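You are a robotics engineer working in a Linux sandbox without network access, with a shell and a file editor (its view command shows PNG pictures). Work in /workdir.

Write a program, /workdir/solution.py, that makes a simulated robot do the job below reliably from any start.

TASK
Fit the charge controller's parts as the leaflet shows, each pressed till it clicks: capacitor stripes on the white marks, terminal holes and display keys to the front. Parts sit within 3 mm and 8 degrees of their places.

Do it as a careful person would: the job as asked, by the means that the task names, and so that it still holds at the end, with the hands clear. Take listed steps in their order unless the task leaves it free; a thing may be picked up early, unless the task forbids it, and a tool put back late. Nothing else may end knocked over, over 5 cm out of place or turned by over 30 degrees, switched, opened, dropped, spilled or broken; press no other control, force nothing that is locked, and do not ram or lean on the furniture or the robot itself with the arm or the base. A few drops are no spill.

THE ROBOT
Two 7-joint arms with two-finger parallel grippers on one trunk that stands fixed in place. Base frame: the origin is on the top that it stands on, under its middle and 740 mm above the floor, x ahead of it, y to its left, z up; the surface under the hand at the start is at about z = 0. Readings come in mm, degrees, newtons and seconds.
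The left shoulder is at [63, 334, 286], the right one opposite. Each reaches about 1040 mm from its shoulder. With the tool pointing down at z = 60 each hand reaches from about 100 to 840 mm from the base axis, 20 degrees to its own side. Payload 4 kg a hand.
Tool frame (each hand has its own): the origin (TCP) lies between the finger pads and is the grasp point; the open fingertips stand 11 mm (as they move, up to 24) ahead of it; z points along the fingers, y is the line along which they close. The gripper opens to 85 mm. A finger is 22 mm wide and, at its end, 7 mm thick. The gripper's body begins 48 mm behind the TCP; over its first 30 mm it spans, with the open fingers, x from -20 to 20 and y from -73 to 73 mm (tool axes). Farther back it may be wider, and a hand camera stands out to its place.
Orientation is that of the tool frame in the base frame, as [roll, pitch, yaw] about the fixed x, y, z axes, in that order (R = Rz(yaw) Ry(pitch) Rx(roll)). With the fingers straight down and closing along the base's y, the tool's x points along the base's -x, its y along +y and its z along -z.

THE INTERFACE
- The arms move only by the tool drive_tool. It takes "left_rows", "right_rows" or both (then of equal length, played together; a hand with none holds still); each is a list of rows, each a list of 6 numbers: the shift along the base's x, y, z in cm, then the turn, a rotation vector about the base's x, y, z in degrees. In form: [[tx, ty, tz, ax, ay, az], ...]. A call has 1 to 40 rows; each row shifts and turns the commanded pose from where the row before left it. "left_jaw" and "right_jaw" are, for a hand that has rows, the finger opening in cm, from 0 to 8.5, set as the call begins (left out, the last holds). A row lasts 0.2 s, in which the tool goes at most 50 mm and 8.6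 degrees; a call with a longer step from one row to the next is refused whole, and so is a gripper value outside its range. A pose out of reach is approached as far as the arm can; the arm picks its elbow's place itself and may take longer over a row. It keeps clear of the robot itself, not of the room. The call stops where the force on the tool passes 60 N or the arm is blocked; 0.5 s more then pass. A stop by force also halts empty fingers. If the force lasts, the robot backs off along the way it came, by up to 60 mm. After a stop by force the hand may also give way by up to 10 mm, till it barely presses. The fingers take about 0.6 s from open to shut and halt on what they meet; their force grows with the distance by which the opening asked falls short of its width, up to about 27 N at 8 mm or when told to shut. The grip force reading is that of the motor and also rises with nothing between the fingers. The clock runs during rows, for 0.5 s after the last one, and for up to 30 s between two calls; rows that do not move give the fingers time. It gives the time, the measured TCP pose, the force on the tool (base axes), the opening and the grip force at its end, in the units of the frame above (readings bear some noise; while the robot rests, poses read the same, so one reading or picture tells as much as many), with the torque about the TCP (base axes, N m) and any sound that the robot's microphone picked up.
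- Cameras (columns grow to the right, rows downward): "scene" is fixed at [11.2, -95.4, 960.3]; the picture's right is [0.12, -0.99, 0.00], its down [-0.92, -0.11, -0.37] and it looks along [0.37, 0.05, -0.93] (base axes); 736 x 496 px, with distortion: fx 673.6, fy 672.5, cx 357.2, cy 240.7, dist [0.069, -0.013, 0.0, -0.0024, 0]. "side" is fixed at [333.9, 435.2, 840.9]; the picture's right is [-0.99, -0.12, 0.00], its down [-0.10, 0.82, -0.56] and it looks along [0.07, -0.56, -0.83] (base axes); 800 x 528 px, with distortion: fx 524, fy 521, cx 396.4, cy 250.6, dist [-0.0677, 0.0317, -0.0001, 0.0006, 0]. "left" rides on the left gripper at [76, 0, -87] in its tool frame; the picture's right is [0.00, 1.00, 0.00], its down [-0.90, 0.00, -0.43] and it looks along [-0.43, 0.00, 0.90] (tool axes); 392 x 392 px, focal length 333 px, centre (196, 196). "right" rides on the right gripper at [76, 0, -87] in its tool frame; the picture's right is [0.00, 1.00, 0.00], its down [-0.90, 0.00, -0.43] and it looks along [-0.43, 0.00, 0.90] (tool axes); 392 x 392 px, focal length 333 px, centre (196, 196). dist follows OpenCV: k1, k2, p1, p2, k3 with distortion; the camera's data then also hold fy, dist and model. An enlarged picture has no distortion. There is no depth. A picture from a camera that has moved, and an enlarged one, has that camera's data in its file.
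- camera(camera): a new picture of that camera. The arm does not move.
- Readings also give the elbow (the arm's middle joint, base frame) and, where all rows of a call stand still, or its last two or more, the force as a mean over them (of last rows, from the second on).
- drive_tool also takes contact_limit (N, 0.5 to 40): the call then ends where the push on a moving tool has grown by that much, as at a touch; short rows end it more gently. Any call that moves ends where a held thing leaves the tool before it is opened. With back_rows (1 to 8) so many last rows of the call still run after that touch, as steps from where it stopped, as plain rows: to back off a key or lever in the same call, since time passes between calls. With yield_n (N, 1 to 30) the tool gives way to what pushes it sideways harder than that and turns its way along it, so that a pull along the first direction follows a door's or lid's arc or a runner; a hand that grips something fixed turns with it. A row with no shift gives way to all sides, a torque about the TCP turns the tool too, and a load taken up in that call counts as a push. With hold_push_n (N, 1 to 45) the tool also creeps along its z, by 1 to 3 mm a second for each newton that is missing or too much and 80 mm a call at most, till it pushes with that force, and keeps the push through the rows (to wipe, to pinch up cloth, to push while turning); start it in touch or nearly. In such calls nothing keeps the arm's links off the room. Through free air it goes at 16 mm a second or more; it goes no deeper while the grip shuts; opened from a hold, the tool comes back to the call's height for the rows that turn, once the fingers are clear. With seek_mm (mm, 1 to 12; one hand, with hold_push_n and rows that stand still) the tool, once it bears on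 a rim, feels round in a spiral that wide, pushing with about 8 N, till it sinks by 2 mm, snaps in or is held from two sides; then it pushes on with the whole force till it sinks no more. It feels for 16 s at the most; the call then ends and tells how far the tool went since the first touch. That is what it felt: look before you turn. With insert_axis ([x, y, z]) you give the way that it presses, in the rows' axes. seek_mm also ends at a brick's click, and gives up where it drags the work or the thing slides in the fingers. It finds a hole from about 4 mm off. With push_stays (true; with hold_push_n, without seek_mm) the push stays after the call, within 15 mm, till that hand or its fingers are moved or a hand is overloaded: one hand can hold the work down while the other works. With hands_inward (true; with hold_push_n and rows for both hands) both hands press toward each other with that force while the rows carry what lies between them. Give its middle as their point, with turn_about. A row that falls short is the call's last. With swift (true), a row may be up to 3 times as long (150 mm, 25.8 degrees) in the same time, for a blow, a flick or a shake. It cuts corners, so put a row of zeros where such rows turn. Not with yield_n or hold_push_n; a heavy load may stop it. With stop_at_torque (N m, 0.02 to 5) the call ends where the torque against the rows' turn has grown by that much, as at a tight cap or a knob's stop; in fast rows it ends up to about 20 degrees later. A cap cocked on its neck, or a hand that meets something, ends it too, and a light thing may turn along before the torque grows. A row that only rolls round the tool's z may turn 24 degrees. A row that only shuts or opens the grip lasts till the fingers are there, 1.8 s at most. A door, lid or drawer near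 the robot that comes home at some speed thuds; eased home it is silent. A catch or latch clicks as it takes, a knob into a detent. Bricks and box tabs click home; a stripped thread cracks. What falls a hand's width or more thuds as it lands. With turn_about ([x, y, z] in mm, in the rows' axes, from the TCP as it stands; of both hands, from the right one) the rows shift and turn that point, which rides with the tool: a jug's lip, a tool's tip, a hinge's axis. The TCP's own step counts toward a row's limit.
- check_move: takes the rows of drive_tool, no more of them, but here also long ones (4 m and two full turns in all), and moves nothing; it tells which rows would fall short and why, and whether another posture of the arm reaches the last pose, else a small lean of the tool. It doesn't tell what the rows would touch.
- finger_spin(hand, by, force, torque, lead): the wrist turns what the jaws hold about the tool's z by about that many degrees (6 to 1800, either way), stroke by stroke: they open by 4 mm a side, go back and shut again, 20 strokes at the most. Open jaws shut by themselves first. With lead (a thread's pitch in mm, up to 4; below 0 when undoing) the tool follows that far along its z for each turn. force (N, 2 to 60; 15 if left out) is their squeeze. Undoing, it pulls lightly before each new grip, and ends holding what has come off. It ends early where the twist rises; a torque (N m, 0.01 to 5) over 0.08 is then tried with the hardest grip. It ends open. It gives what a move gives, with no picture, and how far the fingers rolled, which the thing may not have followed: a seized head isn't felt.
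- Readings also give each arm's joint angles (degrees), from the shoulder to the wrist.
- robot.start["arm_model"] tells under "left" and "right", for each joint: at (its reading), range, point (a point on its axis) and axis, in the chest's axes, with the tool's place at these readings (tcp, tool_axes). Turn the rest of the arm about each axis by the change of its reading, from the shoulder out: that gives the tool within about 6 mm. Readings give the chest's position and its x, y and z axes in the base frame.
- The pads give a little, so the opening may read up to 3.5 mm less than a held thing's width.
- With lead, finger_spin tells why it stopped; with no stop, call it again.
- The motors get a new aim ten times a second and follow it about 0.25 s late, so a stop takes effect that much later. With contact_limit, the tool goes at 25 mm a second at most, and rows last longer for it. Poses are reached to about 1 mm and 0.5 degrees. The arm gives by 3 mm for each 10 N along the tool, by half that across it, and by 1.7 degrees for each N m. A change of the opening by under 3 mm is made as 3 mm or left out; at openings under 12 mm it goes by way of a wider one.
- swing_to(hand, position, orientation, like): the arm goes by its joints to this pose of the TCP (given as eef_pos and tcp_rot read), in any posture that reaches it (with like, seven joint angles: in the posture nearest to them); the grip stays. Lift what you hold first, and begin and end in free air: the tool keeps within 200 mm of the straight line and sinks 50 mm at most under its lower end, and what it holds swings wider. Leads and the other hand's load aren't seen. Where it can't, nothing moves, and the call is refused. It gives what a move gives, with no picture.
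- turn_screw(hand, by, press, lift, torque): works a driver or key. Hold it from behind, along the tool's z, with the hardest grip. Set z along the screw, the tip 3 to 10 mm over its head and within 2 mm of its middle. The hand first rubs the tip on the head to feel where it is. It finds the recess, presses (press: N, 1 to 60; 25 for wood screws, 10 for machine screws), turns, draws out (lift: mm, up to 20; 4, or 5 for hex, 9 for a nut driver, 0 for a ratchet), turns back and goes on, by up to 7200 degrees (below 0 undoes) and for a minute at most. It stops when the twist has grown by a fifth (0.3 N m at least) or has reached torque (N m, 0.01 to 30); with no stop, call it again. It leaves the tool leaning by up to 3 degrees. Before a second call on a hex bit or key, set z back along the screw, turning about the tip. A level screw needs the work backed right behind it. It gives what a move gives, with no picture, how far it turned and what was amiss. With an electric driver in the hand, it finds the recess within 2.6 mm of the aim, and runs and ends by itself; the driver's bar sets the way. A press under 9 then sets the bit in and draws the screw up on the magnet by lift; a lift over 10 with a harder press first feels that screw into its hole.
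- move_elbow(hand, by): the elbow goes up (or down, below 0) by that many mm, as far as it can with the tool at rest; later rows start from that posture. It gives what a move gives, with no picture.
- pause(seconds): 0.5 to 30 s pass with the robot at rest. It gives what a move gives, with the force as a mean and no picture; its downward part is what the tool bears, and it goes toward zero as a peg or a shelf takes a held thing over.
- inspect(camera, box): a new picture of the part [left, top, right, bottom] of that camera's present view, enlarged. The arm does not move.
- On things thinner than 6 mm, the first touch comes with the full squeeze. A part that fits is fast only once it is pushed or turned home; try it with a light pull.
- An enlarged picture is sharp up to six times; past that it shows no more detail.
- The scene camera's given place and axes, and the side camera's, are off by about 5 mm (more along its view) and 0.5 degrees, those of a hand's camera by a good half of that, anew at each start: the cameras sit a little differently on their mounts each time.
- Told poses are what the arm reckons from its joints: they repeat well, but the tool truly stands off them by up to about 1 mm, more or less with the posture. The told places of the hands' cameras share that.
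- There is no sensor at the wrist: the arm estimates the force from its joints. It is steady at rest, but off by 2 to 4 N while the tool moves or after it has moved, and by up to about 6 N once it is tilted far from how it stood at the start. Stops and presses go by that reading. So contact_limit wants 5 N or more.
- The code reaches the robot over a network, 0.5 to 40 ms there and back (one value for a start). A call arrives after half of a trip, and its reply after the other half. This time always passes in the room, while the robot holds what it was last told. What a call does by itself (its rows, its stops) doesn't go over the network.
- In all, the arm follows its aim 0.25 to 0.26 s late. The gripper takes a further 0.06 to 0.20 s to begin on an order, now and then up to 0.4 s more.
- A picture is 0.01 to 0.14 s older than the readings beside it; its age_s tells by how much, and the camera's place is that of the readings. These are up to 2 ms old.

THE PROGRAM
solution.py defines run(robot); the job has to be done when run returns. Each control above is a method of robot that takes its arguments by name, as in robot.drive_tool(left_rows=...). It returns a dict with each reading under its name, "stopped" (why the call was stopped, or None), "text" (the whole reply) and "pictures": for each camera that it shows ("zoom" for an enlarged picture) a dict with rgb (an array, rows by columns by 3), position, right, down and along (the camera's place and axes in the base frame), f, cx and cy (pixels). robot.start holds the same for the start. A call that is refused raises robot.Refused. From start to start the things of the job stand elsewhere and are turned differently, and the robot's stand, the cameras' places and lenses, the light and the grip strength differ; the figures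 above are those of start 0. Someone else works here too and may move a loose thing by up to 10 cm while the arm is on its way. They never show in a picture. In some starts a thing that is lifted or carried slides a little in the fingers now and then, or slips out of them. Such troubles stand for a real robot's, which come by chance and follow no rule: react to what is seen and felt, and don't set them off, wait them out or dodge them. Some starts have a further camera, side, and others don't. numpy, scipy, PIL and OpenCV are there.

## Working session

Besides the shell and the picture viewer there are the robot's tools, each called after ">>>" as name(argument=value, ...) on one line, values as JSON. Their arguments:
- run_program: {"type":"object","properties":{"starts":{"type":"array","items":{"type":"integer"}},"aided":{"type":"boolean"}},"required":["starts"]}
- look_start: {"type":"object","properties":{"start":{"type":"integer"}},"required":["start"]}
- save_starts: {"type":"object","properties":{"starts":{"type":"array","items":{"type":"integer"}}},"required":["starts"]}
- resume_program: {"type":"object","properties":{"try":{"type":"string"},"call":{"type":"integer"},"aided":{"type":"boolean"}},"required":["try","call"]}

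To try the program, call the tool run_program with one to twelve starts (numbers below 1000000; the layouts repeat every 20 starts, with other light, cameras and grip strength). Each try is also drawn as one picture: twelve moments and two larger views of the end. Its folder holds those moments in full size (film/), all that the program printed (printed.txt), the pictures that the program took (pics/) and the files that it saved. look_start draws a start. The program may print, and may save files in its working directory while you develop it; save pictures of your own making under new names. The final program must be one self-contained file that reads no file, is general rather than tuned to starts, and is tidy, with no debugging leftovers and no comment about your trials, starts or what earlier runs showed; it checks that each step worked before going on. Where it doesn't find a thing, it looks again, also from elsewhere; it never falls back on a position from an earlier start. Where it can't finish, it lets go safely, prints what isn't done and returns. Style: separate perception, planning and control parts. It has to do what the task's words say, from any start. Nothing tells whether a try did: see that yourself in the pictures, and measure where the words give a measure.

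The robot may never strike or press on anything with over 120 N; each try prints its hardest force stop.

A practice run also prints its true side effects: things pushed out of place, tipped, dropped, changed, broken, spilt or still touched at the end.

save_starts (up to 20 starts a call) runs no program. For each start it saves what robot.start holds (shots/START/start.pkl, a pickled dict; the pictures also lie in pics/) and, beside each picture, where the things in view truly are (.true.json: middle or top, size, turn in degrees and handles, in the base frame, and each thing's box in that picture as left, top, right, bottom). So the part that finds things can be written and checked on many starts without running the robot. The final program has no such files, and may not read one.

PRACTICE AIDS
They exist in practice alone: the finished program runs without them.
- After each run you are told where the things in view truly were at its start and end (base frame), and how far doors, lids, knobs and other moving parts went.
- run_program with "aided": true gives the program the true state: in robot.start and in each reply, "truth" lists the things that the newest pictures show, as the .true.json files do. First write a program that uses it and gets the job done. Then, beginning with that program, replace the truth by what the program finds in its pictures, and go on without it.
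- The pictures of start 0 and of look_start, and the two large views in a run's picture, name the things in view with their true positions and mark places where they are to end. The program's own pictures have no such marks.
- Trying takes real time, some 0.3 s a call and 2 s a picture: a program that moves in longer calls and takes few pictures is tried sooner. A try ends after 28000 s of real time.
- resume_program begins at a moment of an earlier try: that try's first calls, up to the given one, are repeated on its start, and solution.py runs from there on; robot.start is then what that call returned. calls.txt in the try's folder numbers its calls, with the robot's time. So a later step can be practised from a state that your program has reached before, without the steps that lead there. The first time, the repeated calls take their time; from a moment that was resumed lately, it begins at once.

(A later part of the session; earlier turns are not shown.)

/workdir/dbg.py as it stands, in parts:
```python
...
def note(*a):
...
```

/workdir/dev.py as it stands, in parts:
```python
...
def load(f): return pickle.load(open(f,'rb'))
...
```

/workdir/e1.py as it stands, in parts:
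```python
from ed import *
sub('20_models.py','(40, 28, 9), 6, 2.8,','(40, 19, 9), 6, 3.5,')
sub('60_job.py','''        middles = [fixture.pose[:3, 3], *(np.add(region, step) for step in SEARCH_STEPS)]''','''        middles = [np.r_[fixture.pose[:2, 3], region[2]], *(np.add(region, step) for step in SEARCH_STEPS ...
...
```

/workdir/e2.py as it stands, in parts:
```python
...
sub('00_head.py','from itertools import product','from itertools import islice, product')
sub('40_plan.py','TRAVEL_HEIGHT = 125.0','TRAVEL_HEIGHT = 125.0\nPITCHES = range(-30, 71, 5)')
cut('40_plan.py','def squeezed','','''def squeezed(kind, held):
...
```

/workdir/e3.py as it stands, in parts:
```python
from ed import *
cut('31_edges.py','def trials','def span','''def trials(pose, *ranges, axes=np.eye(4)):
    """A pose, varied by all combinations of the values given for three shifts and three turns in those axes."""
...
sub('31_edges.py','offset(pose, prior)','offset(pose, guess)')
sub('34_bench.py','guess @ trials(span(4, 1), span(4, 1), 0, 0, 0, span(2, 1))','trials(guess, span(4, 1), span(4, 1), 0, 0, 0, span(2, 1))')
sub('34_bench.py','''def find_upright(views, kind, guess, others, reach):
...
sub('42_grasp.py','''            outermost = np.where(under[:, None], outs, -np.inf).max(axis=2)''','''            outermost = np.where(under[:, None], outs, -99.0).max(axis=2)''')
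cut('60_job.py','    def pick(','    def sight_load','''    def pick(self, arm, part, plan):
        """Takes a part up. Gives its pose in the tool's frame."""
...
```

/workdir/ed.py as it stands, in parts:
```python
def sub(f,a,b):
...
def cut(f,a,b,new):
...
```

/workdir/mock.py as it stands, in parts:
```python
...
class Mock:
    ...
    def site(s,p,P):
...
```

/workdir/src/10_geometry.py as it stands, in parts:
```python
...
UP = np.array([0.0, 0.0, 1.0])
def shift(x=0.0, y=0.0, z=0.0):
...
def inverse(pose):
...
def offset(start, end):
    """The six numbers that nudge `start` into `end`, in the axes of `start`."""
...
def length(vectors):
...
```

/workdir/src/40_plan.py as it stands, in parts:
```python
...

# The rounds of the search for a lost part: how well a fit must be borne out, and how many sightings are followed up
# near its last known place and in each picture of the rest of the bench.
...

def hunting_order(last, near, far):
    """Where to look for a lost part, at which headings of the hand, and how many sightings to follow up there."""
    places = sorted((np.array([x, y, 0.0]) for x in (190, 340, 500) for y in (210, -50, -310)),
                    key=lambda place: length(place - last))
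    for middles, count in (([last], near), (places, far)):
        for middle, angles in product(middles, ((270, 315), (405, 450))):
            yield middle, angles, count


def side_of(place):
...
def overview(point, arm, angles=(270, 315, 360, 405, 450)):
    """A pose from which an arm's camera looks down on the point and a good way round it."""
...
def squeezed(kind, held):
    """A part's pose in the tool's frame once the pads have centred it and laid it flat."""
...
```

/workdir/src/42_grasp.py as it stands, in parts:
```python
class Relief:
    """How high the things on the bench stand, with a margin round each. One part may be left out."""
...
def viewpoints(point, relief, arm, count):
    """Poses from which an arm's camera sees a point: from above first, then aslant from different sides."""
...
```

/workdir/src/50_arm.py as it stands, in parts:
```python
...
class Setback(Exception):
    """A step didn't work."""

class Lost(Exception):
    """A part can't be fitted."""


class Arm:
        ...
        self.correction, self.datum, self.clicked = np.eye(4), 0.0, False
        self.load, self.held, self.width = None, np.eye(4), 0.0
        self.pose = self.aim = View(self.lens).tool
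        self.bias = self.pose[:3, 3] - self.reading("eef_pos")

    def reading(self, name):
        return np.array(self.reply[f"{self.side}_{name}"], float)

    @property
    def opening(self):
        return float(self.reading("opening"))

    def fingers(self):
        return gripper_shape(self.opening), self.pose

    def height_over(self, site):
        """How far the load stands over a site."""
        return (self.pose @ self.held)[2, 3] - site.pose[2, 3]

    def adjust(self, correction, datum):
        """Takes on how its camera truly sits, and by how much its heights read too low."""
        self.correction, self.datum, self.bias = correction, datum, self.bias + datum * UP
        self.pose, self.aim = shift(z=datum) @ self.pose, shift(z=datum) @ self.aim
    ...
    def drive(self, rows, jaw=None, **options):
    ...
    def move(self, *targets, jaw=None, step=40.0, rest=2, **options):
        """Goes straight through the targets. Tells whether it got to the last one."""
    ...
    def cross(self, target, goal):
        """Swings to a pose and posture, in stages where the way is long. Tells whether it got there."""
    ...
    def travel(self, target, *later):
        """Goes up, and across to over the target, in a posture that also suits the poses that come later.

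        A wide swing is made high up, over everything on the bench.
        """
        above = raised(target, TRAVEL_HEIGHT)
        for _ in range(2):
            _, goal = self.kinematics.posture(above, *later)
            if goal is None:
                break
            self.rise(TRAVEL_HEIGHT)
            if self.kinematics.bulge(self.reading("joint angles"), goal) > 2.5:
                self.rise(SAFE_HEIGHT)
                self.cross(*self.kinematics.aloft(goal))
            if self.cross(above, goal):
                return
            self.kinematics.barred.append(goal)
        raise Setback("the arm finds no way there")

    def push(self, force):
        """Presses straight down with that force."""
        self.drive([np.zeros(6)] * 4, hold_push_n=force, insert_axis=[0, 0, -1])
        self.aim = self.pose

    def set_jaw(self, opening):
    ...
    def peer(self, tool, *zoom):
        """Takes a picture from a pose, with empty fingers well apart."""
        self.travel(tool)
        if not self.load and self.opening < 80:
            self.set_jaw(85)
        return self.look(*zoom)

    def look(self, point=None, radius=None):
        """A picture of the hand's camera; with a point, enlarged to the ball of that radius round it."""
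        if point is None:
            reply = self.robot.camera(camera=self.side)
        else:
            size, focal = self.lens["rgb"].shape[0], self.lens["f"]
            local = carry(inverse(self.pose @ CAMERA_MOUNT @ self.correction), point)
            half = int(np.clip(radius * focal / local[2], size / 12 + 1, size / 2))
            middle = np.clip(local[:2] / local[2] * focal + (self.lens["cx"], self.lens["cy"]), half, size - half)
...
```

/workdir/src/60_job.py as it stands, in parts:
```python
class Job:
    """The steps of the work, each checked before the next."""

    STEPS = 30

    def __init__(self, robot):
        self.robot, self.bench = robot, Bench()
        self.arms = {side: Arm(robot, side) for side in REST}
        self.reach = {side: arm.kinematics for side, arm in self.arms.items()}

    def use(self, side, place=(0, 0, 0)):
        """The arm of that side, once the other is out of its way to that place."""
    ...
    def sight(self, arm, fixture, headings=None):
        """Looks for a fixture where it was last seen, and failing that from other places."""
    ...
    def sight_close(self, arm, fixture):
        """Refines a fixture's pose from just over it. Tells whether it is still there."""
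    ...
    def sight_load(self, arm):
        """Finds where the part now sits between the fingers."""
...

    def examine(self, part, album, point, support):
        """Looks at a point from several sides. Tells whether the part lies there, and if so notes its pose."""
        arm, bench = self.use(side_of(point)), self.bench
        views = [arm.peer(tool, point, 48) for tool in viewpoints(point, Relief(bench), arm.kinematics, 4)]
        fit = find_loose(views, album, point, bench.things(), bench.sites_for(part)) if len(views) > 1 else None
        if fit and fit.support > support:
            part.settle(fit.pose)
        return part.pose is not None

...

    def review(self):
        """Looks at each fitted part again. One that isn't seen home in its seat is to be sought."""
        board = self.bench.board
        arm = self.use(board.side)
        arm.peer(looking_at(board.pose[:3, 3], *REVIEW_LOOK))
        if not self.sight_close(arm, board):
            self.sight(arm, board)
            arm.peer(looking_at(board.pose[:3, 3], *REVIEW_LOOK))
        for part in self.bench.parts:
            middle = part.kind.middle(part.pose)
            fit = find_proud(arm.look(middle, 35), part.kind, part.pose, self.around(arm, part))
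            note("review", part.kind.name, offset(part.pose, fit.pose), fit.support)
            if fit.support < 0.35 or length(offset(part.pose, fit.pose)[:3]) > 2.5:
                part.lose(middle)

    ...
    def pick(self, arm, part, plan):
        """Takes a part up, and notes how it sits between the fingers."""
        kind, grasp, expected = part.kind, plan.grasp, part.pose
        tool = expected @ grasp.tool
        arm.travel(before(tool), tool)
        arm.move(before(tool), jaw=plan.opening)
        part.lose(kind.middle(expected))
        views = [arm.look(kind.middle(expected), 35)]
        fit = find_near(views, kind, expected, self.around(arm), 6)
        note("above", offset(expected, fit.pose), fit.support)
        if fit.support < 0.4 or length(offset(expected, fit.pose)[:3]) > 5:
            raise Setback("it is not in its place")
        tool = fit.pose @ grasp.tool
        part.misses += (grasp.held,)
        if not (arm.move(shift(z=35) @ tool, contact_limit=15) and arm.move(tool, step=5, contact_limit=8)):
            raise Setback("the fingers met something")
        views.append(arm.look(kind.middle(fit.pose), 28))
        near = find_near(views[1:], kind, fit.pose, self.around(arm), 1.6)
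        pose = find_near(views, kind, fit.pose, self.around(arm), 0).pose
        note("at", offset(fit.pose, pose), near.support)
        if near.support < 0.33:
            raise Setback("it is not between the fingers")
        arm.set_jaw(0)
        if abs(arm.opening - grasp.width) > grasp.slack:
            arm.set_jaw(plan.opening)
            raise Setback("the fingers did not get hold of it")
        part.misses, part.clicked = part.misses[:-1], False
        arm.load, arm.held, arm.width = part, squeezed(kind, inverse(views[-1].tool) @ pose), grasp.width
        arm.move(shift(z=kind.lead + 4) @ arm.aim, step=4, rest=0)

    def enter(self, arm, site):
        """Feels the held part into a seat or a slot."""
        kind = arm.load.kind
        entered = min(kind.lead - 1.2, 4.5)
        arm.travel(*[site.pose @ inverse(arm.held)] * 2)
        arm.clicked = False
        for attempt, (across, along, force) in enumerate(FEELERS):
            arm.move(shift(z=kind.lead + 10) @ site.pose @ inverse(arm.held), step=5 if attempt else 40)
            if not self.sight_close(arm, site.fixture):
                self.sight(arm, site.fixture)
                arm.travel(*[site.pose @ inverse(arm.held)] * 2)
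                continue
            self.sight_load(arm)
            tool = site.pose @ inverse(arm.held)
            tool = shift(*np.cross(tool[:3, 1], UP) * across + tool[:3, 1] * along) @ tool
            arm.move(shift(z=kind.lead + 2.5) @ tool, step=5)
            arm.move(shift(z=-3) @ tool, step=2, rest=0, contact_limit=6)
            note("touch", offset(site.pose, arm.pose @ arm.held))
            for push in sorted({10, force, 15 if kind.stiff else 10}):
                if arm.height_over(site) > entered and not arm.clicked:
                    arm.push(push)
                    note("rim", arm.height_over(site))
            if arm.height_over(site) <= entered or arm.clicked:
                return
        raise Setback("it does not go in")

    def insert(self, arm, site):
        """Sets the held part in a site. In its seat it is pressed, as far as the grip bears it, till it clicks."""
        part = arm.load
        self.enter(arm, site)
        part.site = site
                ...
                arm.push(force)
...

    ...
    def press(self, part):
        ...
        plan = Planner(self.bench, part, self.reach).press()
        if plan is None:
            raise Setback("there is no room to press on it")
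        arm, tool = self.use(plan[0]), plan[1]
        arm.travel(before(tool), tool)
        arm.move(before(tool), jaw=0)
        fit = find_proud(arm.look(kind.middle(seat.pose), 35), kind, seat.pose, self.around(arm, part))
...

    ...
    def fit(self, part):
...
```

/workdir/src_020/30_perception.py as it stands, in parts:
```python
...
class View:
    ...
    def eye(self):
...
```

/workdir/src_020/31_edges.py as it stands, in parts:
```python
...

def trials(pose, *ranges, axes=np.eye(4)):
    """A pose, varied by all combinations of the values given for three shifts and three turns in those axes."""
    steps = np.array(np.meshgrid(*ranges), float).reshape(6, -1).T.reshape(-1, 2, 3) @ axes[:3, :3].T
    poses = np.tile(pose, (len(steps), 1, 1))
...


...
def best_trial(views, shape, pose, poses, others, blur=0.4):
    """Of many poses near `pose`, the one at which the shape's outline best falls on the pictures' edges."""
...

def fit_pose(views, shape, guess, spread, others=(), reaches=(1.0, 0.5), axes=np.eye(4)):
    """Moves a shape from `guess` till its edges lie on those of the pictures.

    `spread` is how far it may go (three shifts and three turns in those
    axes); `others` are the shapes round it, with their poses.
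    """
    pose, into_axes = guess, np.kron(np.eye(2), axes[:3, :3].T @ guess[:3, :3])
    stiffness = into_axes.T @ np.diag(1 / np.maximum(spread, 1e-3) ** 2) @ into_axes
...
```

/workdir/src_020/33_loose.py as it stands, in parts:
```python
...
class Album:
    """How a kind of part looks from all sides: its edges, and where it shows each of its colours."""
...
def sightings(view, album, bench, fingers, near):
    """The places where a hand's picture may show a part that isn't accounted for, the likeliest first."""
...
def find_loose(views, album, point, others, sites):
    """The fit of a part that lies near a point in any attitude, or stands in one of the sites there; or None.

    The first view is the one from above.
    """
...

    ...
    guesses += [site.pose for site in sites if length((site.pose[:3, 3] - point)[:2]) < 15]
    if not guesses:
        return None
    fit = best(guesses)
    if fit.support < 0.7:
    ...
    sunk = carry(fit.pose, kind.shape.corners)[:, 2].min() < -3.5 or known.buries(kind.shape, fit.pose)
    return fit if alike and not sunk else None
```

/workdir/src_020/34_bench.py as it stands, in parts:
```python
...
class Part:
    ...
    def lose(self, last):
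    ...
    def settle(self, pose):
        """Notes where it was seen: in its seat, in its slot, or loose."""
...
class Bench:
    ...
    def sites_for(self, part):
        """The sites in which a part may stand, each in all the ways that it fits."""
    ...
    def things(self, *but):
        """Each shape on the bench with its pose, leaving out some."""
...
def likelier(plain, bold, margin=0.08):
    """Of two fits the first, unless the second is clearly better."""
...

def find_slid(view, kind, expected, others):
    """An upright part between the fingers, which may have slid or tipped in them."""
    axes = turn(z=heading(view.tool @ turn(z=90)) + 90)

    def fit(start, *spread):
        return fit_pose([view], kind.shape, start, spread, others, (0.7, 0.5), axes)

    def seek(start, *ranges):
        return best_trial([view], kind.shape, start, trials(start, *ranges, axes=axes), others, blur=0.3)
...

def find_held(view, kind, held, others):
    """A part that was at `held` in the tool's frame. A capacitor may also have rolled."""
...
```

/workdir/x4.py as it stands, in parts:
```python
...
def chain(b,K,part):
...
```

```bash
cd /workdir; python - <<'EOF'
from ed import *
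# held part: no tilt hypothesis
cut('34_bench.py','def find_slid(','def find_held(','''def find_slid(view, kind, expected, others):
    """An upright part between the fingers, which may have slid along the vertical."""
    slid = best_trial([view], kind.shape, expected, trials(expected, 0, 0, np.arange(-9, 4, 0.3), 0, 0, 0), others, 0.3)
    return likelier(*(fit_pose([view], kind.shape, start, (0.03, 0.03, play, 0.05, 0.05, 0.05), others, (0.7, 0.5))
                      for start, play in ((expected, 0.3), (slid, 1.0))))


''')
sub('31_edges.py','''def trials(pose, *ranges, axes=np.eye(4)):
    """A pose, varied by all combinations of the values given for three shifts and three turns in those axes."""
    steps = np.array(np.meshgrid(*ranges), float).reshape(6, -1).T.reshape(-1, 2, 3) @ axes[:3, :3].T''','''def trials(pose, *ranges):
    """A pose, varied by all combinations of the values given for three shifts and three turns in the base's axes."""
    steps = np.array(np.meshgrid(*ranges), float).reshape(6, -1).T.reshape(-1, 2, 3)''')
sub('31_edges.py','reaches=(1.0, 0.5), axes=np.eye(4)):','reaches=(1.0, 0.5)):')
sub('31_edges.py','''(three shifts and three turns in those
    axes)''','''(three shifts and three turns in the base's
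    axes)''')
sub('31_edges.py','np.kron(np.eye(2), axes[:3, :3].T @ guess[:3, :3])','np.kron(np.eye(2), guess[:3, :3])')
# loose finds
sub('33_loose.py','''    """The fit of a part that lies near a point in any attitude, or stands in one of the sites there; or None.

    The first view is the one from above.''','''    """The pose of a part that lies near a point in any attitude, or stands in one of the sites there.

    Gives first how credible that is, from 0 to about 1. The first view is the one from above.''')
sub('33_loose.py','''    if not guesses:
        return None
''','''    if not guesses:
        return 0.0, None
''')
sub('33_loose.py','    return fit if alike and not sunk else None','''    credit = fit.support * min(fit.extent / max(whole, 1.0) + 0.2, 1.0) + 0.5 * pattern
    return (credit if alike and not sunk else 0.0), fit.pose
''')
cut('40_plan.py','# The rounds of the search','def hunting_order','''# The rounds of the search for a lost part: how credible a find must be, and how many sightings are followed up near
# its last known place and in each picture of the rest of the bench.
HUNTS = ((0.7, 3, 2), (0.58, 12, 5))

# Where a part that meets a rim is tried, across and along the line on which the fingers close.
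FEELERS = ((0, 0), (0, 0), (1.1, 0), (-1.1, 0), (0, 0.7), (0, -0.7), (2.2, 0), (-2.2, 0))

# The small loop in which it is stirred there, under a light push.
STIR = [(0.6 * np.cos(angle), 0.4 * np.sin(angle)) for angle in np.radians(np.arange(0, 721, 60))] + [(0, 0)]


def beside(tool, across, along):
    """A pose of the tool, shifted level across and along the line on which the fingers close."""
    return shift(*np.cross(tool[:3, 1], UP) * across + tool[:3, 1] * along) @ tool


''')
# arm
sub('50_arm.py','''    def push(self, force):
        """Presses straight down with that force."""
        self.drive([np.zeros(6)] * 4, hold_push_n=force, insert_axis=[0, 0, -1])
''','''    def push(self, force, *targets):
        """Presses straight down with that force, and meanwhile passes over the targets."""
        steps = np.diff([pose[:2, 3] for pose in (self.pose, *targets)], axis=0) / 10
        self.drive([(x, y, 0, 0, 0, 0) for x, y in steps] + [np.zeros(6)] * 4, hold_push_n=force, insert_axis=[0, 0, -1])
''')
sub('50_arm.py','''        """Takes a picture from a pose, with empty fingers well apart."""
        self.travel(tool)
        if not self.load and self.opening < 80:
            self.set_jaw(85)
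        return self.look(*zoom)
''','''        """Takes a picture from a pose, with empty fingers well apart."""
        self.travel(tool)
        if not self.load and self.opening < 80:
            self.set_jaw(85)
        return self.look(*zoom)

    def tour(self, tools, *zoom):
        """Pictures from those of the poses that the arm gets to."""
        views = []
        for tool in tools:
            with suppress(Unreachable):
                views.append(self.peer(tool, *zoom))
        return views
''')
sub('50_arm.py','raise Setback("the arm finds no way there")','raise Unreachable("the arm finds no way there")')
sub('50_arm.py','''class Lost(Exception):''','''class Unreachable(Setback):
    """An arm can't get to a pose."""


class Lost(Exception):''')
# job
cut('60_job.py','    def examine(','    def review(','''    def examine(self, part, album, point, least):
        """Looks at a point from several sides. Tells whether the part lies there, and if so notes its pose."""
        arm, bench = self.use(side_of(point)), self.bench
        views = arm.tour(viewpoints(point, Relief(bench), arm.kinematics, 4), point, 48)
        if len(views) > 1:
            credit, pose = find_loose(views, album, point, bench.things(), bench.sites_for(part))
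            if credit > least:
                part.settle(pose)
        return part.pose is not None

    def scan(self, album, last, near, far):
        """The places where a part may lie, from pictures round its last known place and then of all the bench."""
        tried = []
        for middle, angles, count in hunting_order(last, near, far):
            arm = self.use(side_of(middle))
            for view in arm.tour([overview(middle, arm.kinematics, angles)]):
                self.bench.ground.note(view)
                for point in sightings(view, album, self.bench, arm.fingers(), last)[:count]:
                    note("sighting", point)
                    if all(length((point - other)[:2]) > 10 for other in tried):
                        tried.append(point)
                        yield point

    def hunt(self, part):
        """Seeks a part, beginning with the site at which it was lost. The board and the trays may have moved too."""
        bench, album = self.bench, Album(part.kind)
        sites = [site for site in bench.sites_for(part) if length((site.pose[:3, 3] - part.last)[:2]) < 10]
        for fixture in sorted((bench.board, *bench.trays), key=lambda each: each.side == side_of(part.last)):
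            self.sight(self.use(fixture.side), fixture)
        for least, near, far in HUNTS:
            points = chain((part.kind.middle(site.pose) for site in sites[:1]), self.scan(album, part.last, near, far))
            if any(self.examine(part, album, point, least) for point in points):
                return
        raise Lost("it is nowhere to be seen")

''')
cut('60_job.py','    def enter(','    def insert(','''    def feel(self, arm, site, tool):
        """Lowers the held part onto a site and stirs it there. Tells whether it has gone in."""
        kind = arm.load.kind
        arm.move(shift(z=kind.lead + 2.5) @ tool, step=5)
        arm.move(shift(z=-3) @ tool, step=2, rest=0, contact_limit=6)
        note("touch", offset(site.pose, arm.pose @ arm.held))
        loop = [beside(tool, *step) for step in STIR]
        for force, targets in ((10, [tool]), (11, loop), (16, loop)):
            if arm.clicked or arm.height_over(site) < kind.entered:
                return True
            if force < 15 or kind.stiff or arm.height_over(site) < kind.lead - 1:
                arm.push(force, *targets)
                note("rim", force, arm.height_over(site))
        return arm.clicked or arm.height_over(site) < kind.entered

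    def enter(self, arm, site):
        """Brings the held part to a seat or a slot, and tries there till it goes in."""
        arm.travel(*[site.pose @ inverse(arm.held)] * 2)
        arm.clicked = False
        for attempt, feeler in enumerate(FEELERS):
            arm.move(shift(z=arm.load.kind.lead + 10) @ site.pose @ inverse(arm.held), step=5 if attempt else 40)
            if self.sight_close(arm, site.fixture):
                self.sight_load(arm)
                if self.feel(arm, site, beside(site.pose @ inverse(arm.held), *feeler)):
                    return
            else:
                self.sight(arm, site.fixture)
                arm.travel(*[site.pose @ inverse(arm.held)] * 2)
        raise Setback("it does not go in")

''')
sub('20_models.py','''    @property
    def feet(self):''','''    @property
    def entered(self):
        """Lower than this over its seat, it is in and not on the rim."""
        return min(self.lead - 1.2, 4.5)

    @property
    def feet(self):''')
sub('60_job.py','''        if plan is None:
            raise Lost("there is no way to take it up")
''','''        if plan is None:
            part.misses = ()
            part.lose(part.kind.middle(part.pose))
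            raise Setback("there is no way to take it up")
''')
sub('60_job.py','STEPS = 30','STEPS = 45')
sub('60_job.py','squeezed(kind, inverse(views[-1].tool) @ pose), grasp.width','squeezed(kind, inverse(views[-1].tool) @ pose), arm.opening')
EOF
grep -n "axes" src/34_bench.py src/33_*.py | head; sed -n '/def sight(self/,/not to be seen/p' src/60_job.py | head -3
```

```text
src/33_loose.py:92:        chosen, axes = [], [2] if self.kind.round else [0, 1, 2]
src/33_loose.py:95:            new = all(np.abs(np.diag(inverse(pose) @ other)[axes]).min() < 0.87 for other in chosen)
    def sight(self, arm, fixture, headings=None):
        """Looks for a fixture where it was last seen, and failing that from other places."""
        region = REGIONS[fixture.name][0]
```

```bash
cd /workdir; python - <<'EOF'
from ed import *
sub('60_job.py','((10, [tool]), (11, loop), (16, loop))','((10, ()), (11, loop), (16, loop))')
EOF
cat > inj2.py <<'EOF'

_sl=Job.sight_load; _feel=Job.feel; R2=np.random.default_rng(1); ERR={}
def feel(self,arm,site,tool):
    e=ERR.setdefault(arm.load,R2.uniform(-1,1,2)*(1.0,0.6)); note('ERR',e)
    return _feel(self,arm,site,beside(tool,*e))
Job.feel=feel
EOF
cat src/*.py dbg.py > solution.py; export OMP_NUM_THREADS=1 OPENBLAS_NUM_THREADS=1; time timeout 560 python mock.py 5 2>&1 | tail -5; cat src/*.py dbg.py inj2.py > solution.py
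```

```text
All parts are fitted.
clicked 16 rim 0 calls 389 refused 0
[]
real	1m10.969s
user	1m7.908s
sys	0m2.276s
```

```bash
cd /workdir; cat > inj2.py <<'EOF'

_feel=Job.feel; R2=np.random.default_rng(1); ERR={}
def feel(self,arm,site,tool):
    e=ERR.setdefault(arm.load,R2.uniform(-1,1,2)*(1.0,0.6))*(RATE==0); note('ERR',e)
    return _feel(self,arm,site,beside(tool,*e))
Job.feel=feel
_run2=run
def run(robot):
    global RATE
    RATE=0 if int(abs(robot.start['left_eef_pos'][0])*10)%3==0 else 0.25
    print('rate',RATE); _run2(robot)
EOF
cat src/*.py dbg.py inj.py inj2.py > solution.py; python -c "
import pickle
print([int(abs(pickle.load(open(f'shots/{i%20}/start.pkl','rb'))['left_eef_pos'][0])*10)%3 for i in range(78,90)])"
```

```text
[2, 0, 1, 0, 2, 1, 1, 1, 2, 2, 2, 2]
```

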